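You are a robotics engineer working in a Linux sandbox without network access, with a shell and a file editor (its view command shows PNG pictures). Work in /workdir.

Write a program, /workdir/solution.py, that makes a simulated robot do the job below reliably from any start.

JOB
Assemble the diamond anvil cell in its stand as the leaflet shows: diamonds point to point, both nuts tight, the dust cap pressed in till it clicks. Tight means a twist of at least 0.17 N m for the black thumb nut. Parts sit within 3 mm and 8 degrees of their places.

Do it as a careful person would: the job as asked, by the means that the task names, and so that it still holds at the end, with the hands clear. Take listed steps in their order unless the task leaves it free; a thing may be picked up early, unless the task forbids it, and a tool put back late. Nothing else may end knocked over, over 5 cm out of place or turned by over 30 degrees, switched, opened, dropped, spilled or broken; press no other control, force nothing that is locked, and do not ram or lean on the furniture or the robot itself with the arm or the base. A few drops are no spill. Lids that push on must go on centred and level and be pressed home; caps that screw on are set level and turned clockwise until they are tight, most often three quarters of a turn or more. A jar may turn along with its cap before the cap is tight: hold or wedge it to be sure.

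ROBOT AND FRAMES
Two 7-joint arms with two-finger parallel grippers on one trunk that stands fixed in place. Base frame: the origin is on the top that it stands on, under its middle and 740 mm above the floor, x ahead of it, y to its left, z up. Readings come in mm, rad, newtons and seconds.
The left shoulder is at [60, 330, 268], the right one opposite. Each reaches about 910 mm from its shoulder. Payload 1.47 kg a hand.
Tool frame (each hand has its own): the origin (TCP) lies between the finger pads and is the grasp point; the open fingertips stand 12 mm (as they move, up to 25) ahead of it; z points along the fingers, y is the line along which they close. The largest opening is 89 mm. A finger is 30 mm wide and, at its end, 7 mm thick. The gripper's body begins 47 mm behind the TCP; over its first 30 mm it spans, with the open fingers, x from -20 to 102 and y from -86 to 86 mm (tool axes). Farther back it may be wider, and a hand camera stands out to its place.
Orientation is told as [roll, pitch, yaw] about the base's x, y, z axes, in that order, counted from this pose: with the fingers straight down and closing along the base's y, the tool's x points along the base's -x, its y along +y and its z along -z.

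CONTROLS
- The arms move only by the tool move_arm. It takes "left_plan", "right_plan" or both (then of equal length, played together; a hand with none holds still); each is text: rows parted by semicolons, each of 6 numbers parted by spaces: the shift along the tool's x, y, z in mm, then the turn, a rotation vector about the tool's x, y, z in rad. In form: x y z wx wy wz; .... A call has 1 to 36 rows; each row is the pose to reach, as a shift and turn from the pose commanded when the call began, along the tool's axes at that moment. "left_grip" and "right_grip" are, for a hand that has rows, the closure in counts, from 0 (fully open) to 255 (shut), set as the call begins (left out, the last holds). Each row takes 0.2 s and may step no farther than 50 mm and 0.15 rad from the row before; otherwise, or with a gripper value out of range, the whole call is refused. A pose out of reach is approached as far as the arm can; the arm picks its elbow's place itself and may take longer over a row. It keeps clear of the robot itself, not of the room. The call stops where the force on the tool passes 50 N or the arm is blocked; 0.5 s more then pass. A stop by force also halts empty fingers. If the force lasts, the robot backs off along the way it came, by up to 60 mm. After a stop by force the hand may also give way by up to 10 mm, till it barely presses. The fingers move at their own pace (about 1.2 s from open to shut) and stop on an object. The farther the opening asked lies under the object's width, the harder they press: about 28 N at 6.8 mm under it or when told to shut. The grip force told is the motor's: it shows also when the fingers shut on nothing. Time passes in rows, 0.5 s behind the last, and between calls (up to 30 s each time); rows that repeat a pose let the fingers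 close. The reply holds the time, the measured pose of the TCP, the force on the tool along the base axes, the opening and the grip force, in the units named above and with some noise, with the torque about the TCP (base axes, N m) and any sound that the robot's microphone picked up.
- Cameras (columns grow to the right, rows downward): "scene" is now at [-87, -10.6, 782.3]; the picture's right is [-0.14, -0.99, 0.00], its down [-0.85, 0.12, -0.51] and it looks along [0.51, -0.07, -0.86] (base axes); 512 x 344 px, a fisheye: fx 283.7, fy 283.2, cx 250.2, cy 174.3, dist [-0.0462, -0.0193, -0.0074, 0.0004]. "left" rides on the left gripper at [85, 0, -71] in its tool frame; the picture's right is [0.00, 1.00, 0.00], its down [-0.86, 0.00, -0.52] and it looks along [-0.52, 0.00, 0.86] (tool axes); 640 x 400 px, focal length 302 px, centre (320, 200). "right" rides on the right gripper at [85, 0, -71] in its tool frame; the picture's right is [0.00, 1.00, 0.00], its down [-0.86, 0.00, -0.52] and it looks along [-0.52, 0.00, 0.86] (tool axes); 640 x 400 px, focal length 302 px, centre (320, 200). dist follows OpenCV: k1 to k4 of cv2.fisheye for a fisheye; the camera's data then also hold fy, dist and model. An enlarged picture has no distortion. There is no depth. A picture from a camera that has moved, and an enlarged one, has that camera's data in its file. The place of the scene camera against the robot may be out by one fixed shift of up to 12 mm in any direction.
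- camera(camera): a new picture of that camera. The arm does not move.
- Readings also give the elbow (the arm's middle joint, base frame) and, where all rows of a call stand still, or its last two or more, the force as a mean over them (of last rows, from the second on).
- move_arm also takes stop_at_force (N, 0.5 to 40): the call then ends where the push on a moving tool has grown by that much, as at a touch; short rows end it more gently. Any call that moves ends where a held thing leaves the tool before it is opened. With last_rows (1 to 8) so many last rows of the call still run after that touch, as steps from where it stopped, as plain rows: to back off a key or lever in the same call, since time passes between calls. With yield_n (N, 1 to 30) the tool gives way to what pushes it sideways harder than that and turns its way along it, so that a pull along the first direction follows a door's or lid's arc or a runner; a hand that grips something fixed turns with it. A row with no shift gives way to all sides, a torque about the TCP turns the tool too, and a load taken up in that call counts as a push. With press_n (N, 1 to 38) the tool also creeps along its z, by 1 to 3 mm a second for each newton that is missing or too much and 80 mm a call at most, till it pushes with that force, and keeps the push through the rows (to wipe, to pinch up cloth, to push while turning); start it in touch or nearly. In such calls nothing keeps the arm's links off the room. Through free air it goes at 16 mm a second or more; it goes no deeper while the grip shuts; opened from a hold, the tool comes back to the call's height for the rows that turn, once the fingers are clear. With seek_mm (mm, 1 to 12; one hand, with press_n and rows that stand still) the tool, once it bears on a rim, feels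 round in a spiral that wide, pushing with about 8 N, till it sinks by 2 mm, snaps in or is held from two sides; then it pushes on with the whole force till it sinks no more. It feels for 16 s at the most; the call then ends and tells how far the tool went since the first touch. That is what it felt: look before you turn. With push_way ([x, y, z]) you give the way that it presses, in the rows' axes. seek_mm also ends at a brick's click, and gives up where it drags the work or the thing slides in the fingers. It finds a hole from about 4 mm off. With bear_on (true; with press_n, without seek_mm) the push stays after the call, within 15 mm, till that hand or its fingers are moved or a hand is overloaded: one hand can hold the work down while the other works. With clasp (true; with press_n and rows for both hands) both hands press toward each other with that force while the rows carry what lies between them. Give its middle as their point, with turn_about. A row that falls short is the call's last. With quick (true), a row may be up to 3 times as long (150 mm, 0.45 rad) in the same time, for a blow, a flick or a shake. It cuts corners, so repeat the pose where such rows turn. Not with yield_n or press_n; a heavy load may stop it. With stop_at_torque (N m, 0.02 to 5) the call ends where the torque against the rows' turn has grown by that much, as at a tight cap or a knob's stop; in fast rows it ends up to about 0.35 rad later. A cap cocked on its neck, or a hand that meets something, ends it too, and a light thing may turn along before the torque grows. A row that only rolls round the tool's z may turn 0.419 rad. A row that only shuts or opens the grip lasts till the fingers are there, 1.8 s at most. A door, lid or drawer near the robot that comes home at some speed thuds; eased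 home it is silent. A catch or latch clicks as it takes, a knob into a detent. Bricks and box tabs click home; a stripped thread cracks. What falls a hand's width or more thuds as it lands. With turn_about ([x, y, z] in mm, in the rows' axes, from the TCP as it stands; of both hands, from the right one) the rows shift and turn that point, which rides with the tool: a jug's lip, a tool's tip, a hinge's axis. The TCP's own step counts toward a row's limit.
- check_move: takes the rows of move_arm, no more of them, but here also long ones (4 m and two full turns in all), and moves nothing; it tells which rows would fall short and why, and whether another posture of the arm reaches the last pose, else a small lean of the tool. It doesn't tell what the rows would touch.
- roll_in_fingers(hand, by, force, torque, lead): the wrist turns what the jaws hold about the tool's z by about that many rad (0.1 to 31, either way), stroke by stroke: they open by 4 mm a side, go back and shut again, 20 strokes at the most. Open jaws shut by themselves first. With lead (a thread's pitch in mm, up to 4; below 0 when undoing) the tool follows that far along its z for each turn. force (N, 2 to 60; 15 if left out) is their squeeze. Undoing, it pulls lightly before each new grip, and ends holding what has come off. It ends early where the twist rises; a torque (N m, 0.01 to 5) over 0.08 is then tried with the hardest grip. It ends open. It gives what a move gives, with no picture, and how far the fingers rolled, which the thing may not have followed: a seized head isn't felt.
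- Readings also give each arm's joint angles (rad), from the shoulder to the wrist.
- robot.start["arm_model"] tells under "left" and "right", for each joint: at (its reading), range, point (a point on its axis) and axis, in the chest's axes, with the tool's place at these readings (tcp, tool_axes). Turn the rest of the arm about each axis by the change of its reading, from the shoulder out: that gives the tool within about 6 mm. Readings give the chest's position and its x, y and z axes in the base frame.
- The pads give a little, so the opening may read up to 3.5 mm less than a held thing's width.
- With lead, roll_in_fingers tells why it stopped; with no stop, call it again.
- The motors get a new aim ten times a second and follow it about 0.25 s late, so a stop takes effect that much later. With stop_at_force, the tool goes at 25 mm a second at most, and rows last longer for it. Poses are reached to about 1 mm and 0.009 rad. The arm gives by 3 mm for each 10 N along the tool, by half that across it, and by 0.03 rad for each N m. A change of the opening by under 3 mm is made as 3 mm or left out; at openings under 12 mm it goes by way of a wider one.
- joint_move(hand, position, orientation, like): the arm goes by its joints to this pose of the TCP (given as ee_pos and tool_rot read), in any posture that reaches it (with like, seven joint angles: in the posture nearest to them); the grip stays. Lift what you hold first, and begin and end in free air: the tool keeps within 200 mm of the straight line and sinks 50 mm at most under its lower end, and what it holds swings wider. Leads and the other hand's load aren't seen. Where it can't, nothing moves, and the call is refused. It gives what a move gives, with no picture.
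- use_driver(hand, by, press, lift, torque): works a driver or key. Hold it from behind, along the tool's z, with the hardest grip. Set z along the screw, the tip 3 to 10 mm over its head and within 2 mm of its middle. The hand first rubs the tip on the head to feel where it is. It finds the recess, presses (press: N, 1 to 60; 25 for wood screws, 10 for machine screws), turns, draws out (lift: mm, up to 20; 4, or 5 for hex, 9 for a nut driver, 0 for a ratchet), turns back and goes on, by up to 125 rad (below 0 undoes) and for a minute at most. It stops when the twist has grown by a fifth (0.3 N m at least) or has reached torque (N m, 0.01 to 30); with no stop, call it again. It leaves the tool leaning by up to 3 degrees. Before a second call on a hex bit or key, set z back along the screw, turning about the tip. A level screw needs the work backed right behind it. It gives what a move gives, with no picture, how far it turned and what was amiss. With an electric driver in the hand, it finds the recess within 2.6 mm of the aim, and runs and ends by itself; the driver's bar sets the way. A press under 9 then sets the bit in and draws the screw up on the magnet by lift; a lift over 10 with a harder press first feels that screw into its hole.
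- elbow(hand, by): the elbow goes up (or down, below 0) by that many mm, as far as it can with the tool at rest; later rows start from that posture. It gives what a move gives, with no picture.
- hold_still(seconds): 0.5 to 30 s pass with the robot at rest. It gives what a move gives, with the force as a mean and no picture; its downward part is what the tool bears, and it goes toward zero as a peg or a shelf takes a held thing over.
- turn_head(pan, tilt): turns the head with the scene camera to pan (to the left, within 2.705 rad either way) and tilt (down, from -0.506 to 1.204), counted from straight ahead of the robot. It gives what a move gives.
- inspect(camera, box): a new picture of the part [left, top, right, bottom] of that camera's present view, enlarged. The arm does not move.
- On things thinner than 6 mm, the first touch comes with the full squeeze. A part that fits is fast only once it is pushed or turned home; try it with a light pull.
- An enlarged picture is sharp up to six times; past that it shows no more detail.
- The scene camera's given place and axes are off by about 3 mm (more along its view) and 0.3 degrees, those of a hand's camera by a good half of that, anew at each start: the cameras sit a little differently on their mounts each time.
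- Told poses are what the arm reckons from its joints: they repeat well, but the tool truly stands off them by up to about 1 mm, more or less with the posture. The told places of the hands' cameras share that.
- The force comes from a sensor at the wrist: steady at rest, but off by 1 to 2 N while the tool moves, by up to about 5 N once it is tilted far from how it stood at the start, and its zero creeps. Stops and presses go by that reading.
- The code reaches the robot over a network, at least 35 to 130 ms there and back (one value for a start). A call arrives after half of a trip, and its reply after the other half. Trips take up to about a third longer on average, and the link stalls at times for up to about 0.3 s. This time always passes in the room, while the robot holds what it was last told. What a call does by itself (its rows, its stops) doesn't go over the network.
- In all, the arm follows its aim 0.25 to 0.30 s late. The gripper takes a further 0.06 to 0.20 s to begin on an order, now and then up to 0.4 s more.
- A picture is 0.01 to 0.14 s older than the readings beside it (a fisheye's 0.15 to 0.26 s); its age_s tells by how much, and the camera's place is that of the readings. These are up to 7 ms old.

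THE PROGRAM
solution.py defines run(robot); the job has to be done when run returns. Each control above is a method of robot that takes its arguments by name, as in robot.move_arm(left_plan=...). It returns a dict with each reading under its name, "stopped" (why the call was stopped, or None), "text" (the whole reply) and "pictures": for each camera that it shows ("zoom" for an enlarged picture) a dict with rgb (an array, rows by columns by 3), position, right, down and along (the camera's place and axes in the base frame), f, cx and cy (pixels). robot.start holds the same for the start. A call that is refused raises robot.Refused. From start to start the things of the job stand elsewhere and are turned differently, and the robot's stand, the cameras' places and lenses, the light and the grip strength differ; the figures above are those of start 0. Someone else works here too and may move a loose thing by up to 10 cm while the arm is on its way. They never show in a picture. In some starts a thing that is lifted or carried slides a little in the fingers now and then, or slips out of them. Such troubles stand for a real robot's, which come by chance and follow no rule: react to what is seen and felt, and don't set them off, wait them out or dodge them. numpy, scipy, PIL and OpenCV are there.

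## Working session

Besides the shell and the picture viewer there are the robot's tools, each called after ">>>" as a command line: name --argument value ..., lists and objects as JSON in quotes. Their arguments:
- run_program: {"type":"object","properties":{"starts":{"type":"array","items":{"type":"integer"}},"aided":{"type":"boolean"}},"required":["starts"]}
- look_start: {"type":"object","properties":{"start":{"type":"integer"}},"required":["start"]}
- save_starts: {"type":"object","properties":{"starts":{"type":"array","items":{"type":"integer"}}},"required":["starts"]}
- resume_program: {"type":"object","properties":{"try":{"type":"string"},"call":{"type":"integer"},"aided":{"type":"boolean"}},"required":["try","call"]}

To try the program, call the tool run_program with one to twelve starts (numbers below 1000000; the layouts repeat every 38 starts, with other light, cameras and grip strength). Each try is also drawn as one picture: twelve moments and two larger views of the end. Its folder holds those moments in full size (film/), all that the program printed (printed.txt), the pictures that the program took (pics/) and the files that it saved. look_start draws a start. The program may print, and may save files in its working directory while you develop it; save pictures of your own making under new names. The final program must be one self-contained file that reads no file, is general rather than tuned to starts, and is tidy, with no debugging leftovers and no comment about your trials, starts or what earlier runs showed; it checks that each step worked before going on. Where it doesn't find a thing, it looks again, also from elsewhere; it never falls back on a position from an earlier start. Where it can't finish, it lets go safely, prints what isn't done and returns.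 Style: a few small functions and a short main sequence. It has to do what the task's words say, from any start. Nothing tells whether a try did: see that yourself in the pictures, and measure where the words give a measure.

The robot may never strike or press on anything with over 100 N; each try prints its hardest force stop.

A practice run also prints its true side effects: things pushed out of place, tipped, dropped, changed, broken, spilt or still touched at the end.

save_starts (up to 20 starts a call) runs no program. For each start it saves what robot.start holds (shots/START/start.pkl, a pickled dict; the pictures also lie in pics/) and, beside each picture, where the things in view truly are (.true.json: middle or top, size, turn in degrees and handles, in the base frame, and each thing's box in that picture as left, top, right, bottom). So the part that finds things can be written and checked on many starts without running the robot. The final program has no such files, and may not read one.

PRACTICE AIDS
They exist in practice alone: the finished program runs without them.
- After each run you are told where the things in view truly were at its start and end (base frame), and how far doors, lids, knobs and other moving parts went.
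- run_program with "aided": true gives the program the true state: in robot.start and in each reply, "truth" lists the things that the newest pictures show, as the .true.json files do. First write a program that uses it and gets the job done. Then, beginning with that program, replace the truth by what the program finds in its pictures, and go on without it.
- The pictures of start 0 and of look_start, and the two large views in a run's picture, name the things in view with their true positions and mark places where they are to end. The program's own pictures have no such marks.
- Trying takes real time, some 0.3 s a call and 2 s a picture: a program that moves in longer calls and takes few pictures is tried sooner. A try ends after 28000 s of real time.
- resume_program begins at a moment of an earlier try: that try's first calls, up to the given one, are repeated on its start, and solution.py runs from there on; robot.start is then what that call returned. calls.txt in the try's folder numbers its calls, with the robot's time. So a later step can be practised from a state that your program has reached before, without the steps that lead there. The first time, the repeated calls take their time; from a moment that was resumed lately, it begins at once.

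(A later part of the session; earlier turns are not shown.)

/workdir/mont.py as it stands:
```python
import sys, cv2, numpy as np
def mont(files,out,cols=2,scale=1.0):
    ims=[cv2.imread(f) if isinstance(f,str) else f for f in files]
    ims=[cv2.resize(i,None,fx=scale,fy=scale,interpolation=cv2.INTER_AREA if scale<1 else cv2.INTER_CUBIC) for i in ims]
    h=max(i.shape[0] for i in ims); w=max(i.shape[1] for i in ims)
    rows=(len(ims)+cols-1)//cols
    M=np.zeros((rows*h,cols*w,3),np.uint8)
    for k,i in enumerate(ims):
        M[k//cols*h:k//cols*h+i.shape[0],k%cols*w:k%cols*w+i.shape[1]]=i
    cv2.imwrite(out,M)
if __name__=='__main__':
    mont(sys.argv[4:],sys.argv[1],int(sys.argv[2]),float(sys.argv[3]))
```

View /workdir/v/a.png

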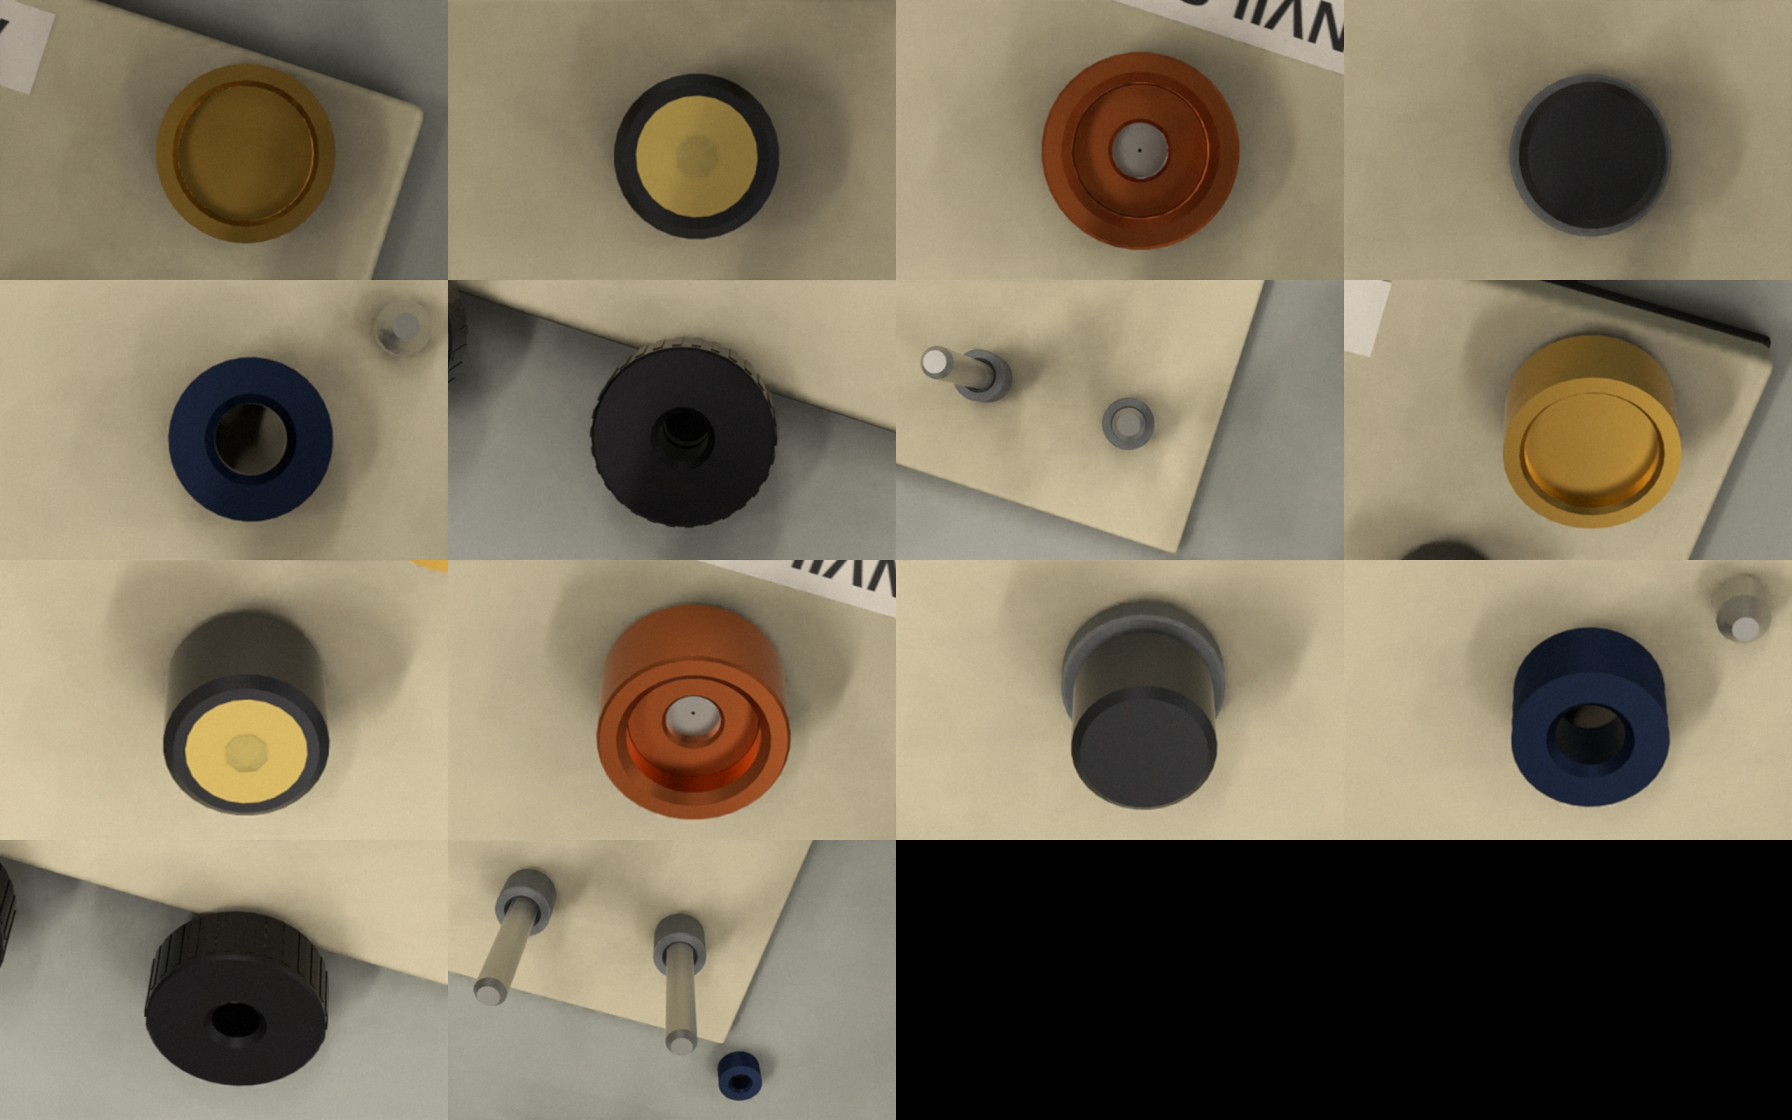

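View /workdir/v/b.png

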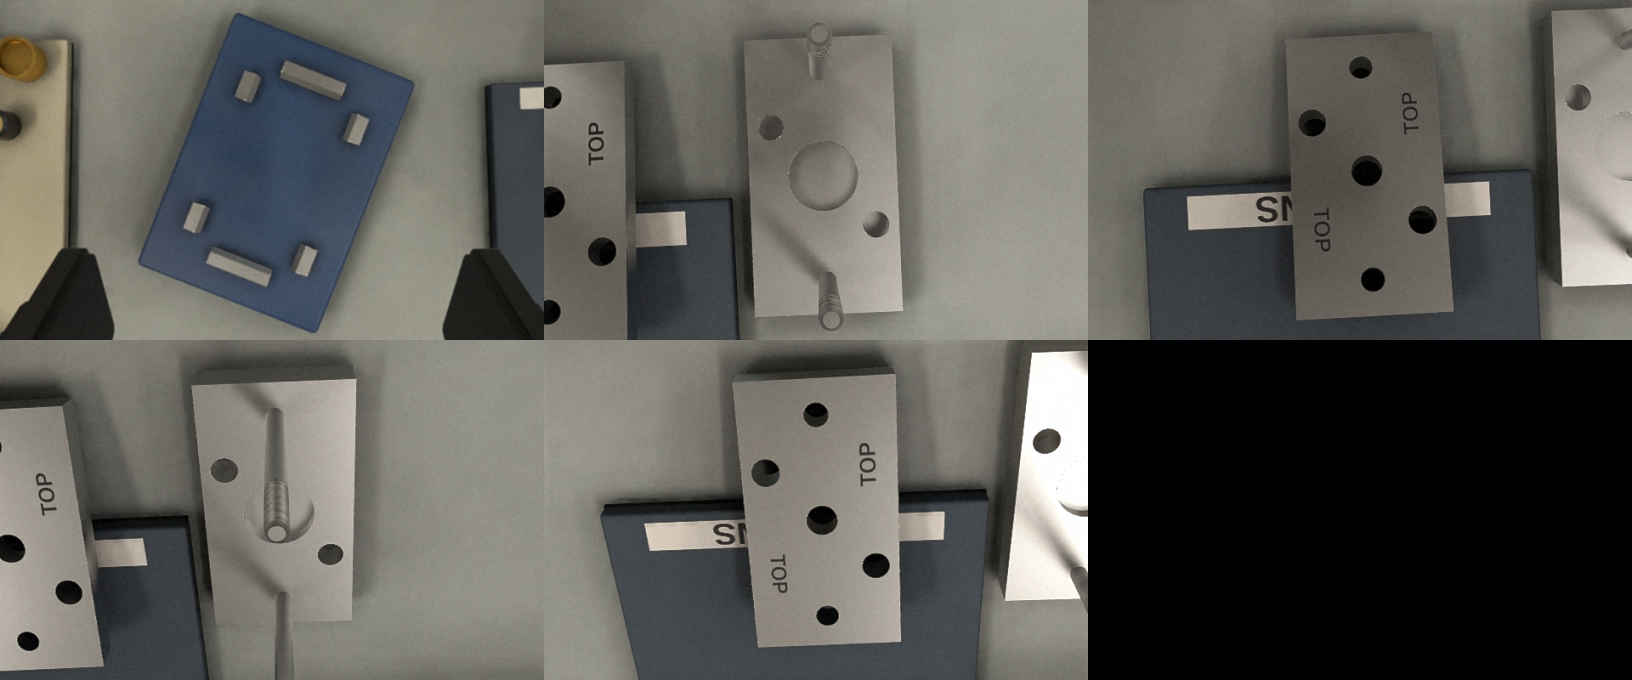

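```bash
cd /workdir; cat > lib0.py <<'EOF'
import numpy as np, cv2, json, pickle
from scipy.spatial.transform import Rotation as Rot
R0=np.diag([-1.,1.,-1.])
def rot(rpy): return Rot.from_euler('xyz',rpy).as_matrix()@R0
def rpy(R): return Rot.from_matrix(R@R0).as_euler('xyz')
def Rz(a): return Rot.from_euler('z',a).as_matrix()
def Ry(a): return Rot.from_euler('y',a).as_matrix()
def wrap(a): return (a+np.pi)%(2*np.pi)-np.pi
def tool(yaw,pitch=0): return Rz(yaw)@Ry(pitch)@R0
CAM=np.array([85,0,-71.]); LOOK=np.array([-.5163,0,.8564])
LOG=[]
class Arm:
    def __init__(s,robot,name):
        s.robot=robot; s.name=name; s.side=1 if name=='left' else -1; s.base=np.array([60,330.*s.side,0]); s.take(robot.start)
    def take(s,r):
        if s.name+'_ee_pos' in r:
            s.r=r; s.p=np.array(r[s.name+'_ee_pos']); s.R=rot(r[s.name+'_tool_rot']); s.q=np.array(r[s.name+'_joint angles'])
        return r
    def play(s,rows,grip=None,**kw):
        a={s.name+'_plan':'; '.join(' '.join('%.4f'%v for v in r) for r in rows)}
        if grip is not None: a[s.name+'_grip']=int(grip)
        return s.take(s.robot.move_arm(**a,**kw))
    def az(s,p): return np.arctan2(p[1]-s.base[1],p[0]-s.base[0])
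    def follow(s,poses,grip=None,**kw):
        for i in range(0,len(poses),36):
            rows=[np.r_[s.R.T@(p-s.p),Rot.from_matrix(s.R.T@R).as_rotvec()] for p,R in poses[i:i+36]]
            r=s.play(rows,grip,**kw)
        return r
    def swing(s,p,yaw,pitch=0,grip=None):
        p=np.array(p,float)
        y0=np.arctan2(-s.R[0,1],s.R[1,1]); p0=Rot.from_matrix(Rz(-y0)@s.R@R0).as_rotvec()[1]
        rel0=s.side*s.q[6]; rel0+=wrap(y0-s.az(s.p)-np.pi-rel0)
        y1=y0+wrap(yaw-s.az(p)-np.pi)-rel0+s.az(p)-s.az(s.p)
        while True:
            part=min(1,2.8/max(1e-6,abs(y1-y0)))
            pe=s.p+(p-s.p)*part; ye=y0+(y1-y0)*part; te=p0+(pitch-p0)*part
            n=int(max(np.linalg.norm(pe-s.p)/40,np.hypot(ye-y0,te-p0)/.13))+1
            r=s.follow([(s.p+(pe-s.p)*k/n,tool(y0+(ye-y0)*k/n,p0+(te-p0)*k/n)) for k in range(1,n+1)],grip)
            if part==1: break
            y0,p0=ye,te
        if r['stopped'] or np.linalg.norm(s.p-p)>3: print('SHORT',s.name,p,s.p,r['stopped'],r['text'][-300:])
        return r
    def view(s,target,dist,yaw,pitch):
        return s.swing(np.array(target)-tool(yaw,pitch)@(CAM+dist*LOOK),yaw,pitch)
    def shot(s,tag,box=None):
        r=s.robot.camera(camera=s.name) if box is None else s.robot.inspect(camera=s.name,box=box)
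        p=dict(list(r['pictures'].values())[0]); p.pop('rgb')
        LOG.append(dict(tag=tag,hand=s.name,p=s.p,R=s.R,q=s.q,truth=r.get('truth'),cam=p)); pickle.dump(LOG,open('log.pkl','wb'))
        return r
    def zoom(s,target,half,tag=''):
        c=s.p+s.R@CAM; d=s.R.T@(np.array(target)-c)
        z=d@LOOK; u=320+302*d[1]/z; v=200+302*(d@[-.8564,0,-.5163])/z; h=302*half/z
        return s.shot(tag,[int(max(0,u-h)),int(max(0,v-h)),int(min(640,u+h)),int(min(400,v+h))])
EOF
cat lib0.py > solution.py; cat >> solution.py <<'EOF'
def run(robot):
    L=Arm(robot,'left'); R=Arm(robot,'right')
    L.swing([400,130,300],np.pi); L.take(robot.elbow(hand='left',by=200))
    R.swing([420,-280,300],np.pi); R.take(robot.elbow(hand='right',by=200))
    R.shot('over')
    for b in ([80,0,320,150],[320,0,560,150],[80,130,320,280],[320,130,560,280]): R.shot('tile',b)
    L.shot('over')
    for b in ([100,30,420,230],[300,30,620,230]): L.shot('tile',b)
    R.swing([330,-230,250],np.pi); R.shot('over2')
    print(L.q,R.q)
EOF
```

```text
(no output)
```

>>> run_program --starts '[1,2]' --aided true

```text
start 1: the program ran to its end; ended at 16 s after 16 calls; force stops 0; side effects: none; picture: runs/005_start1/film.png
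truly, at the start (base frame, mm): blue loading stand middle [344.0, 4.0, 13.0], turned -6.0 degrees; diamond anvil middle [326.0, -166.0, 16.0], turned 90.0 degrees; studded platen middle [377.0, 152.0, 46.0], turned 90.0 degrees; drilled platen middle [208.0, 127.0, 12.0], turned -99.0 degrees; diamond anvil middle [326.0, -214.0, 18.0], turned 90.0 degrees; copper gasket ring middle [207.0, -127.0, 7.0], turned 134.0 degrees; guide pin middle [382.0, -166.0, 38.0], turned 90.0 degrees; blue spring stack middle [321.0, -350.0, 5.0], turned 51.0 degrees; guide pin middle [382.0, -214.0, 38.0], turned 90.0 degrees; blue spring stack middle [428.0, -231.0, 7.0], turned -94.0 degrees; black thumb nut middle [382.0, -262.0, 16.0], turned 90.0 degrees; black thumb nut middle [406.0, -107.0, 8.0], turned -166.0 degrees; anvil board middle [318.0, -238.0, 11.0], turned -90.0 degrees; anvil cell leaflet middle [568.0, -3.0, 133.0], turned -92.0 degrees; lint-free cloth middle [344.0, -561.0, 111.0], its own corners [[439.0, -625.0, 111.0], [409.0, -471.0, 112.0], [254.0, -499.0, 113.0], [284.0, -653.0, 111.0]], 100% lying open; platen board middle [319.0, 152.0, 4.0], turned -90.0 degrees
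truly, at the end (base frame, mm): blue loading stand middle [344.0, 4.0, 13.0], turned -6.0 degrees; brass rocker middle [244.0, -205.0, 14.0], turned 43.0 degrees; diamond anvil middle [326.0, -166.0, 16.0], turned 90.0 degrees; studded platen middle [377.0, 152.0, 46.0], turned 90.0 degrees; drilled platen middle [208.0, 127.0, 12.0], turned -99.0 degrees; diamond anvil middle [326.0, -214.0, 18.0], turned 90.0 degrees; copper gasket ring middle [207.0, -127.0, 7.0], turned 134.0 degrees; guide pin middle [382.0, -166.0, 38.0], turned 90.0 degrees; blue spring stack middle [321.0, -350.0, 5.0], turned 51.0 degrees; guide pin middle [382.0, -214.0, 38.0], turned 90.0 degrees; blue spring stack middle [428.0, -231.0, 7.0], turned -94.0 degrees; black thumb nut middle [382.0, -262.0, 16.0], turned 90.0 degrees; black thumb nut middle [406.0, -107.0, 8.0], turned -166.0 degrees; red dust cap middle [222.0, -334.0, 17.0], turned 175.0 degrees; anvil board middle [318.0, -238.0, 11.0], turned -90.0 degrees; anvil cell leaflet middle [568.0, -3.0, 133.0], turned -92.0 degrees
[ 0.232 -0.295  0.26   2.126  0.077  1.304  0.466] [ 0.449 -0.668 -0.077  2.557 -0.047  1.246  0.398]

start 2: the program ran to its end; ended at 17 s after 16 calls; force stops 0; side effects: none; picture: runs/005_start2/film.png
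truly, at the start (base frame, mm): blue loading stand middle [203.0, -51.0, 13.0], turned 19.0 degrees; brass rocker middle [150.0, -150.0, 11.0], turned 9.0 degrees; studded platen middle [275.0, 156.0, 46.0], turned -88.0 degrees; drilled platen middle [177.0, 176.0, 12.0], turned 41.0 degrees; copper gasket ring middle [156.0, -210.0, 15.0], turned 3.0 degrees; guide pin middle [317.0, -193.0, 38.0], turned 84.0 degrees; blue spring stack middle [363.0, -294.0, 5.0], turned 154.0 degrees; guide pin middle [312.0, -241.0, 38.0], turned 84.0 degrees; black thumb nut middle [349.0, -369.0, 8.0], turned -84.0 degrees; black thumb nut middle [281.0, -338.0, 16.0], turned 98.0 degrees; sponge middle [433.0, -604.0, 126.0]; anvil cell leaflet middle [520.0, -81.0, 133.0], turned -89.0 degrees; lint-free cloth middle [241.0, -583.0, 111.0], its own corners [[329.0, -656.0, 111.0], [314.0, -499.0, 112.0], [157.0, -512.0, 113.0], [172.0, -668.0, 111.0]], 100% lying open; sponge middle [543.0, -614.0, 126.0]; platen board middle [293.0, 118.0, 4.0], turned -94.0 degrees; anvil board middle [246.0, -259.0, 11.0], turned -96.0 degrees
truly, at the end (base frame, mm): blue loading stand middle [203.0, -51.0, 13.0], turned 19.0 degrees; brass rocker middle [150.0, -150.0, 11.0], turned 9.0 degrees; diamond anvil middle [240.0, -171.0, 16.0], turned 84.0 degrees; studded platen middle [275.0, 156.0, 46.0], turned -88.0 degrees; drilled platen middle [177.0, 176.0, 12.0], turned 41.0 degrees; diamond anvil middle [257.0, -235.0, 18.0], turned 84.0 degrees; copper gasket ring middle [156.0, -210.0, 15.0], turned 3.0 degrees; guide pin middle [317.0, -193.0, 38.0], turned 84.0 degrees; blue spring stack middle [363.0, -294.0, 5.0], turned 154.0 degrees; guide pin middle [312.0, -241.0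, 38.0], turned 84.0 degrees; blue spring stack middle [236.0, -356.0, 13.0], turned 62.0 degrees; black thumb nut middle [349.0, -369.0, 8.0], turned -84.0 degrees; black thumb nut middle [281.0, -338.0, 16.0], turned 98.0 degrees; red dust cap middle [76.0, -255.0, 9.0], turned -105.0 degrees; anvil board middle [246.0, -259.0, 11.0], turned -96.0 degrees; anvil cell leaflet middle [520.0, -81.0, 133.0], turned -89.0 degrees
[ 0.405 -0.284  0.11   2.128  0.035  1.299  0.503] [-0.145 -0.73   0.4    2.552  0.278  1.281  0.075]
```

```bash
cd /workdir; ls runs runs/006*; python3 mont.py v/a.png 3 0.9 $(ls runs/006*/pics/*.png | tail -9)
```

```text
runs:
002_start1
003_start0
004_start0
005_start1
005_start2ls: cannot access 'runs/006*': No such file or directory
ls: cannot access 'runs/006*/pics/*.png': No such file or directory
Traceback (most recent call last):
  File "/workdir/mont.py", line 12, in <module>
    mont(sys.argv[4:],sys.argv[1],int(sys.argv[2]),float(sys.argv[3]))
    ~~~~^^^^^^^^^^^^^^^^^^^^^^^^^^^^^^^^^^^^^^^^^^^^^^^^^^^^^^^^^^^^^^
  File "/workdir/mont.py", line 5, in mont
    h=max(i.shape[0] for i in ims); w=max(i.shape[1] for i in ims)
ValueError: max() iterable argument is empty
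```

View /workdir/v/a.png

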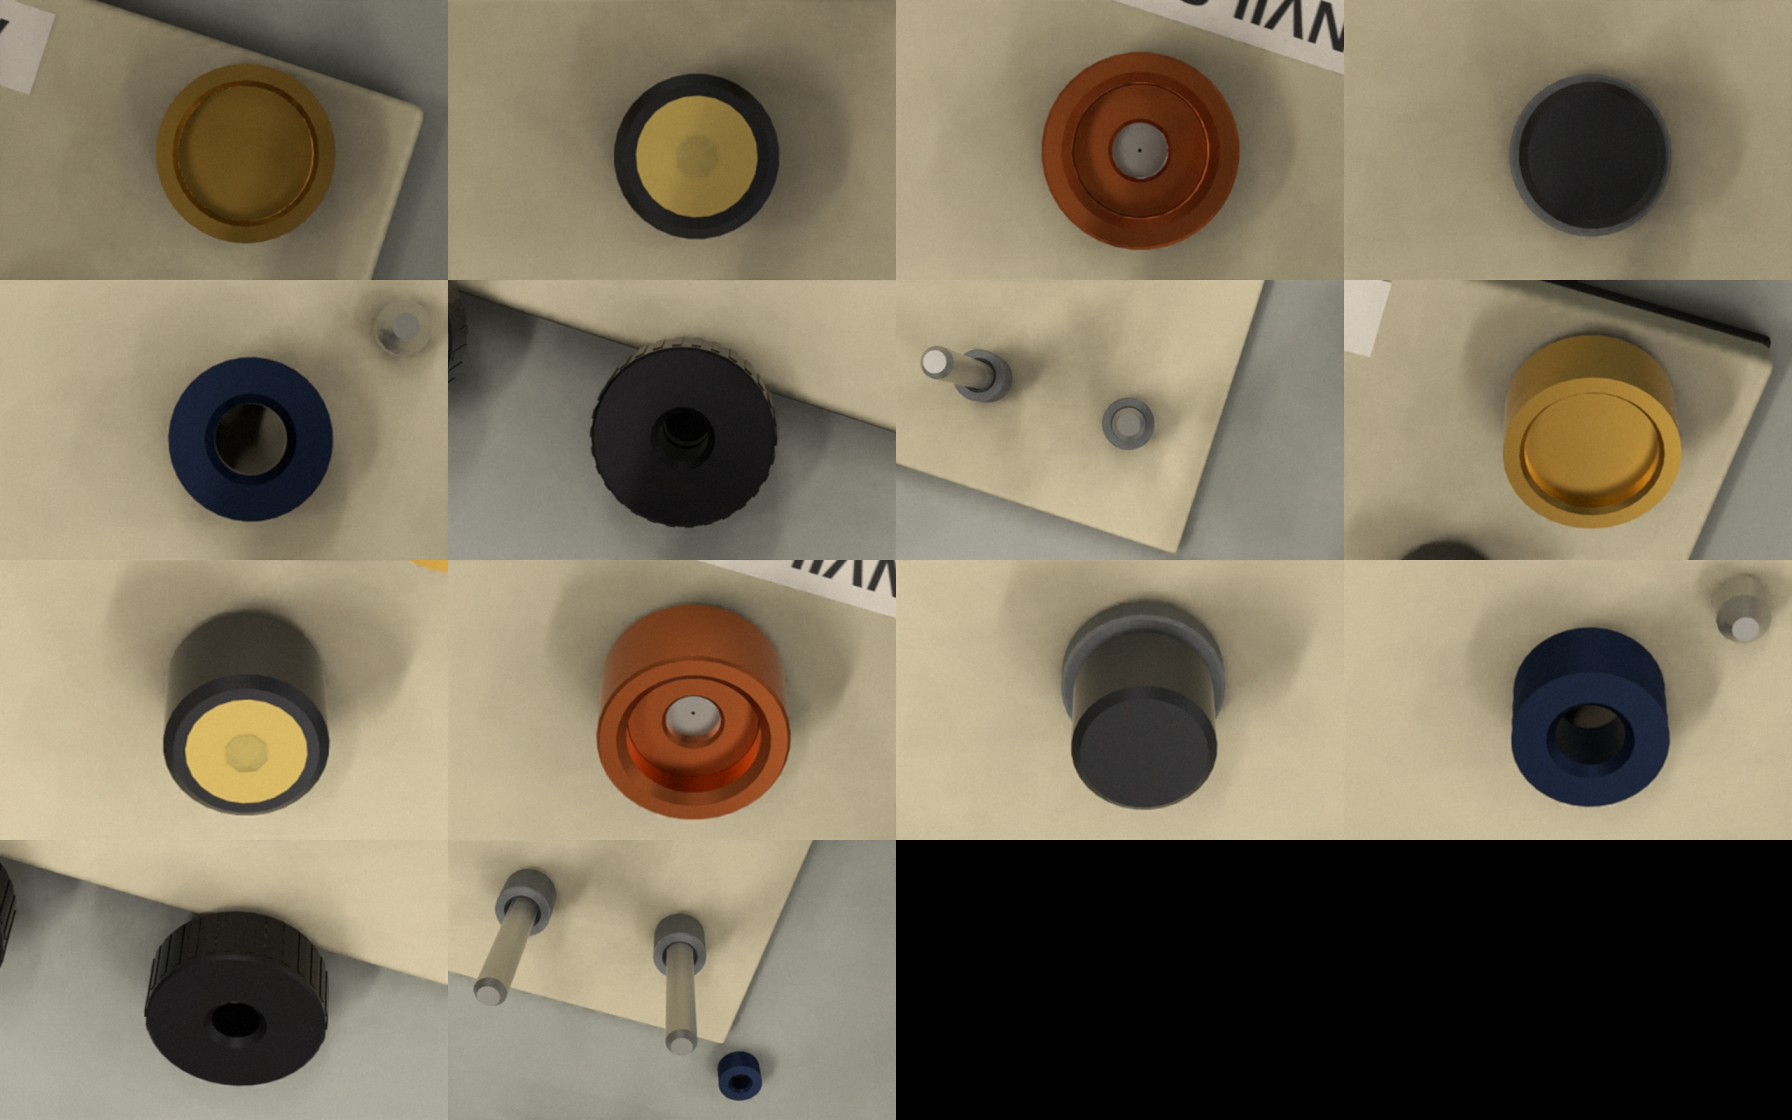

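```bash
cd /workdir; python3 mont.py v/a.png 3 0.8 $(ls runs/005_start2/pics/*.png | tail -9)
```

```text
(no output)
```

View /workdir/v/a.png

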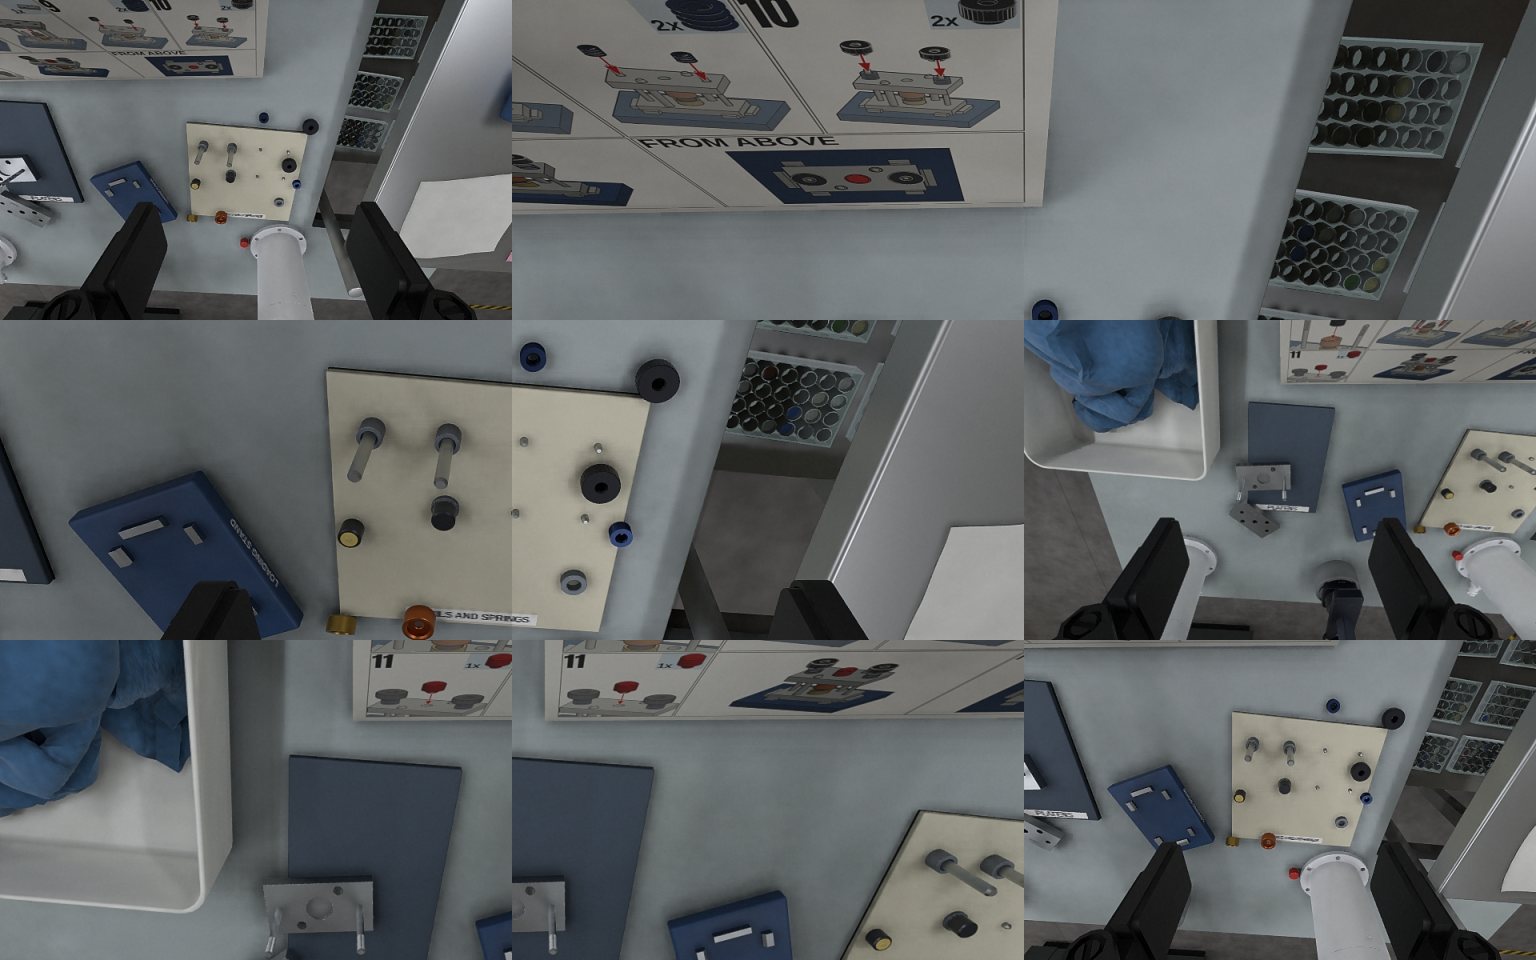

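```bash
cd /workdir; cat lib0.py > solution.py; cat >> solution.py <<'EOF'
def run(robot):
    L=Arm(robot,'left'); R=Arm(robot,'right')
    L.swing([330,250,300],np.pi); L.take(robot.elbow(hand='left',by=200))
    R.swing([400,-280,300],np.pi); R.take(robot.elbow(hand='right',by=200))
    # leaflet
    robot.camera(camera='scene')
    R.swing([400,-120,250],0.0,-0.3)
    R.zoom([590,-170,125],60); R.zoom([530,-150,45],60)
    R.swing([400,60,250],0.2,-0.3)
    R.zoom([530,150,45],60); R.zoom([530,40,45],60)
    R.swing([330,-330,250],np.pi/2,0)
    L.swing([300,40,200],np.pi/2)
    R.view([300,40,240],260,np.pi/2,-0.9)
    R.shot('side')
    L.swing([300,40,200],np.pi)
    L.swing([300,40,200],0.0)
    R.shot('side2')
    L.swing([300,40,200],np.pi/2)
    R.shot('side3')
    L.swing([300,40,200],np.pi)
    R.shot('side4')
    R.swing([330,-330,250],np.pi)
    Z=[np.zeros(6)]
    for g in (0,40,80,120,160,180,200,220,240,255):
        L.swing([200,20,50],np.pi,grip=g); L.play(Z*3)
        w=L.r['left_gripper_width']
        r=L.play([np.array([0,0,k,0,0,0]) for k in (10,15,18,20,22,24,26,28,30,32,34,36,38,40,42)],stop_at_force=3)
        print(g,w,L.p,r['stopped'],r['left_force'],r['t'])
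        r=L.play(Z*3); print('   ',L.p,r['left_force'])
    print(r['text'])
    L.swing([300,40,200],np.pi)
EOF
```

```text
(no output)
```

>>> run_program --starts '[0]'

```text
start 0: the program ran to its end; ended at 126 s after 69 calls; force stops 0; side effects: none; picture: runs/006_start0/film.png
truly, at the start (base frame, mm): blue loading stand middle [307.0, -47.0, 13.0], turned -21.0 degrees; diamond anvil middle [283.0, -191.0, 16.0], turned 90.0 degrees; studded platen middle [245.0, 227.0, 38.0], turned 2.0 degrees; drilled platen middle [254.0, 141.0, 14.0], turned -177.0 degrees; diamond anvil middle [344.0, -237.0, 18.0], turned 89.0 degrees; copper gasket ring middle [268.0, -243.0, 15.0], turned -58.0 degrees; guide pin middle [401.0, -189.0, 38.0], turned 89.0 degrees; blue spring stack middle [450.0, -151.0, 5.0], turned -3.0 degrees; guide pin middle [400.0, -237.0, 38.0], turned 89.0 degrees; blue spring stack middle [358.0, -296.0, 13.0], turned 104.0 degrees; black thumb nut middle [444.0, -359.0, 9.0], turned -132.0 degrees; black thumb nut middle [444.0, -313.0, 9.0], turned 9.0 degrees; sponge middle [552.0, -588.0, 126.0]; lint-free cloth middle [358.0, -584.0, 111.0], its own corners [[453.0, -649.0, 111.0], [424.0, -495.0, 112.0], [269.0, -521.0, 113.0], [298.0, -675.0, 111.0]], 100% lying open; sponge middle [662.0, -589.0, 126.0]; anvil cell leaflet middle [599.0, -12.0, 133.0], turned -90.0 degrees
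truly, at the end (base frame, mm): blue loading stand middle [307.0, -47.0, 13.0], turned -21.0 degrees; brass rocker middle [250.0, -181.0, 14.0], turned 168.0 degrees; diamond anvil middle [283.0, -191.0, 16.0], turned 90.0 degrees; studded platen middle [245.0, 227.0, 38.0], turned 2.0 degrees; drilled platen middle [254.0, 141.0, 14.0], turned -177.0 degrees; diamond anvil middle [344.0, -237.0, 18.0], turned 89.0 degrees; copper gasket ring middle [268.0, -243.0, 15.0], turned -58.0 degrees; guide pin middle [401.0, -189.0, 38.0], turned 89.0 degrees; blue spring stack middle [450.0, -151.0, 5.0], turned -3.0 degrees; guide pin middle [400.0, -237.0, 38.0], turned 89.0 degrees; blue spring stack middle [358.0, -296.0, 13.0], turned 104.0 degrees; black thumb nut middle [444.0, -359.0, 9.0], turned -132.0 degrees; black thumb nut middle [444.0, -313.0, 9.0], turned 9.0 degrees; red dust cap middle [185.0, -344.0, 9.0], turned 28.0 degrees; platen board middle [355.0, 136.0, 4.0], turned -87.0 degrees; anvil board middle [336.0, -261.0, 11.0], turned -91.0 degrees
es on the row's line, as far along as the tool got [-0.5, 0.7, 1.7] 84.9
    [200.   20.7  23.4] [-0.3, -0.2, 0.5]
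160 32.9 [199.2  19.9  24.9] stopped in row 8 (left hand): the force on the tool changed by as much as was asked; the commanded pose now lies on the row's line, as far along as the tool got [-0.6, -0.1, 1.7] 91.3
    [199.3  20.   24.9] [-0.7, -0.5, 1.4]
180 26.0 [201.2  19.5  25.4] stopped in row 8 (left hand): the force on the tool changed by as much as was asked; the commanded pose now lies on the row's line, as far along as the tool got [0.1, -0.2, 0.7] 97.6
    [201.   19.6  25.4] [0.1, -0.2, 0.6]
200 19.2 [199.6  20.3  25.7] stopped in row 8 (left hand): the force on the tool changed by as much as was asked; the commanded pose now lies on the row's line, as far along as the tool got [-0.6, 0.2, 1.6] 103.9
    [199.5  20.3  25.7] [-0.1, 0.1, 0.4]
220 12.1 [199.8  19.2  25.6] stopped in row 8 (left hand): the force on the tool changed by as much as was asked; the commanded pose now lies on the row's line, as far along as the tool got [-0.9, -0.3, 1.2] 110.2
    [200.1  19.4  25.6] [-0.5, -0.4, 1.2]
240 4.3 [200.   20.2  25.2] stopped in row 8 (left hand): the force on the tool changed by as much as was asked; the commanded pose now lies on the row's line, as far along as the tool got [-0.8, 0.0, 0.9] 116.6
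    [200.2  20.3  25.2] [-0.4, -0.2, 0.6]
255 0.0 [199.9  20.   24.6] stopped in row 9 (left hand): the force on the tool changed by as much as was asked; the commanded pose now lies on the row's line, as far along as the tool got [-0.4, 0.1, 0.6] 122.7
    [199.8  20.1  24.6] [-0.3, -0.2, 0.6]
t: 123.9
left_ee_pos: [199.8, 20.1, 24.6]
left_tool_rot: [-0.002, 0.0, 3.138]
left_force: [-0.3, -0.2, 0.6]
left_mean force: [-0.11, -0.09, 0.66]
left_ft_torque: [-0.02, -0.07, 0.0]
left_gripper_width: 0.0
left_grasp_force: 22.2
left_joint angles: [-0.686, -0.131, 1.892, 2.709, 0.312, 0.41, 0.918]
left_elbow: [49.0, 256.9, 556.1]
right_ee_pos: [330.4, -329.0, 249.3]
right_tool_rot: [-0.002, 0.004, 3.14]
right_force: [0.1, 0.3, 0.1]
right_mean force: [0.04, 0.2, 0.02]
right_ft_torque: [-0.05, 0.02, 0.0]
right_gripper_width: 88.7
right_grasp_force: 0.1
right_joint angles: [0.22, -0.744, -0.173, 2.595, -0.12, 1.281, 0.127]
right_elbow: [-94.8, -373.8, 519.0]
left joints allow a turn about the tool's z of: [4.014, -2.793]
chest position: [0.1, -0.1, 267.8]
chest axes: [[1.0, 0.0, 0.0], [0.0, 1.0, 0.0], [0.0, 0.0, 1.0]]
head pan, tilt: [-0.143, 1.033]
```

```bash
cd /workdir; head -c 2500 runs/006_start0/printed.txt | sed 's/stopped in row.*tool got//' | head -12; P=runs/006_start0/pics; ls $P/*.png; python3 mont.py v/a.png 2 1 $(ls $P/*.png | tail -8)
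```

```text
0 88.7 [200.3  19.2  12.5]  [-0.5, 0.8, 1.9] 64.4
    [200.3  19.2  12.6] [-0.5, 1.1, 1.6]
40 74.7 [199.7  19.9  17.3]  [-0.6, -0.1, 1.4] 71.5
    [199.8  20.2  17.3] [-0.5, -0.4, 1.3]
80 60.8 [200.5  19.8  21.2]  [-0.3, 0.4, 1.1] 78.4
    [200.5  19.9  21.1] [0.0, -0.3, 0.8]
120 46.8 [200.1  19.5  23.6]  [-0.5, 0.7, 1.7] 84.9
    [200.   20.7  23.4] [-0.3, -0.2, 0.5]
160 32.9 [199.2  19.9  24.9]  [-0.6, -0.1, 1.7] 91.3
    [199.3  20.   24.9] [-0.7, -0.5, 1.4]
180 26.0 [201.2  19.5  25.4]  [0.1, -0.2, 0.7] 97.6
    [201.   19.6  25.4] [0.1, -0.2, 0.6]
runs/006_start0/pics/000_left.png
runs/006_start0/pics/000_right.png
runs/006_start0/pics/000_scene.png
runs/006_start0/pics/009_scene.png
runs/006_start0/pics/013_zoom.png
runs/006_start0/pics/014_zoom.png
runs/006_start0/pics/016_zoom.png
runs/006_start0/pics/017_zoom.png
runs/006_start0/pics/024_right.png
runs/006_start0/pics/030_right.png
runs/006_start0/pics/032_right.png
runs/006_start0/pics/035_right.png
```

View /workdir/v/a.png

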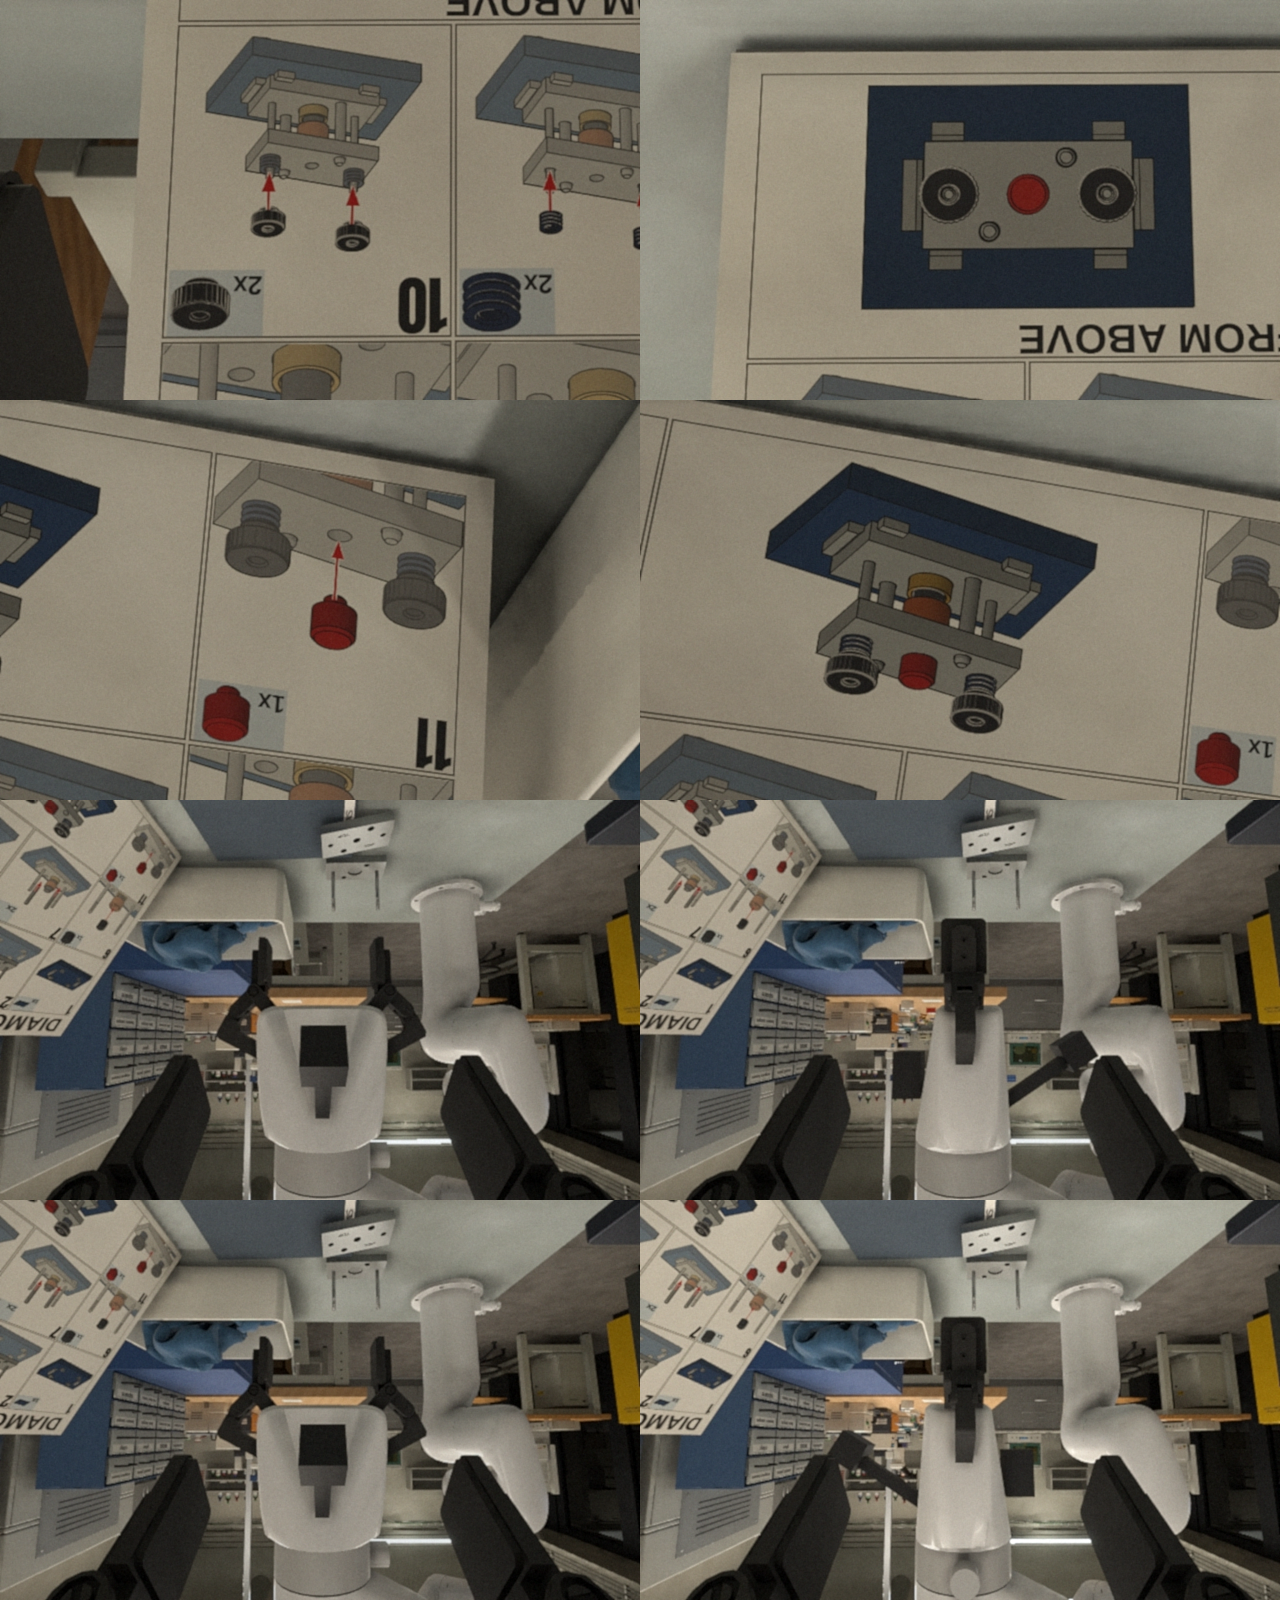

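```bash
cd /workdir
python3 - <<'EOF'
import cv2,numpy as np,json
from lib0 import *
out=[]
for n,ax in (('024',0),('030',0)):
    im=cv2.imread(f'runs/006_start0/pics/{n}_right.png'); c=json.load(open(f'runs/006_start0/pics/{n}_right.json'))
    M=np.array([c['right'],c['down'],c['along']])
    X,Z=np.meshgrid(np.arange(-120,120,1/3),np.arange(-130,40,1/3))
    P=np.stack([300+X,40+0*X,200-Z],-1)
    d=(P-c['position'])@M.T
    o=cv2.remap(im,(c['cx']+c['f']*d[...,0]/d[...,2]).astype('f4'),(c['cy']+c['f']*d[...,1]/d[...,2]).astype('f4'),cv2.INTER_CUBIC)
    o=(255*(o/255.)**.6).astype('u1')
    for k in range(0,720,60): o[:,k]=(0,255,0)
    for k in range(30,510,60): o[k]=(0,255,0)
    o[390]=(0,0,255); o[:,360]=(0,0,255)
    out.append(o)
cv2.imwrite('v/a.png',np.hstack(out))
EOF
cat lib0.py > solution.py; cat >> solution.py <<'EOF'
def run(robot):
    L=Arm(robot,'left'); R=Arm(robot,'right')
    L.swing([330,130,260],np.pi)
    R.swing([340,-240,260],np.pi)
    T={}
    def add(r):
        for t in r['truth']:
            if 'size' in t: T[(t['name'],tuple(t['centre']))]=t
    add(robot.start)
    add(R.shot('over')); add(L.shot('over'))
    R.swing([400,-280,230],np.pi,0.4); add(R.shot('over'))
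    R.swing([280,-200,230],np.pi+.8,0.2); add(R.shot('over'))
    L.swing([330,330,260],np.pi)
    for (name,c),t in sorted(T.items(),key=lambda a:a[0][1][1]):
        if 'leaflet' in name or 'board' in name or 'basket' in name: continue
        A=L if 'platen' in name else R
        if A is L and R.p[1]>-250: R.swing([340,-330,260],np.pi)
        if 'pin' in name and any(l['tag']=='guide pin' for l in LOG): continue
        big='platen' in name or 'stand' in name
        for k in (-.6,.6):
            A.view(c,260 if big else 240,A.az(c)+np.pi+k,0)
            A.zoom(c,90 if 'stand' in name else 65 if big else 50 if 'pin' in name else 30,name); LOG[-1]['thing']=t
    pickle.dump(LOG,open('log.pkl','wb'))
EOF
```

```text
(no output)
```

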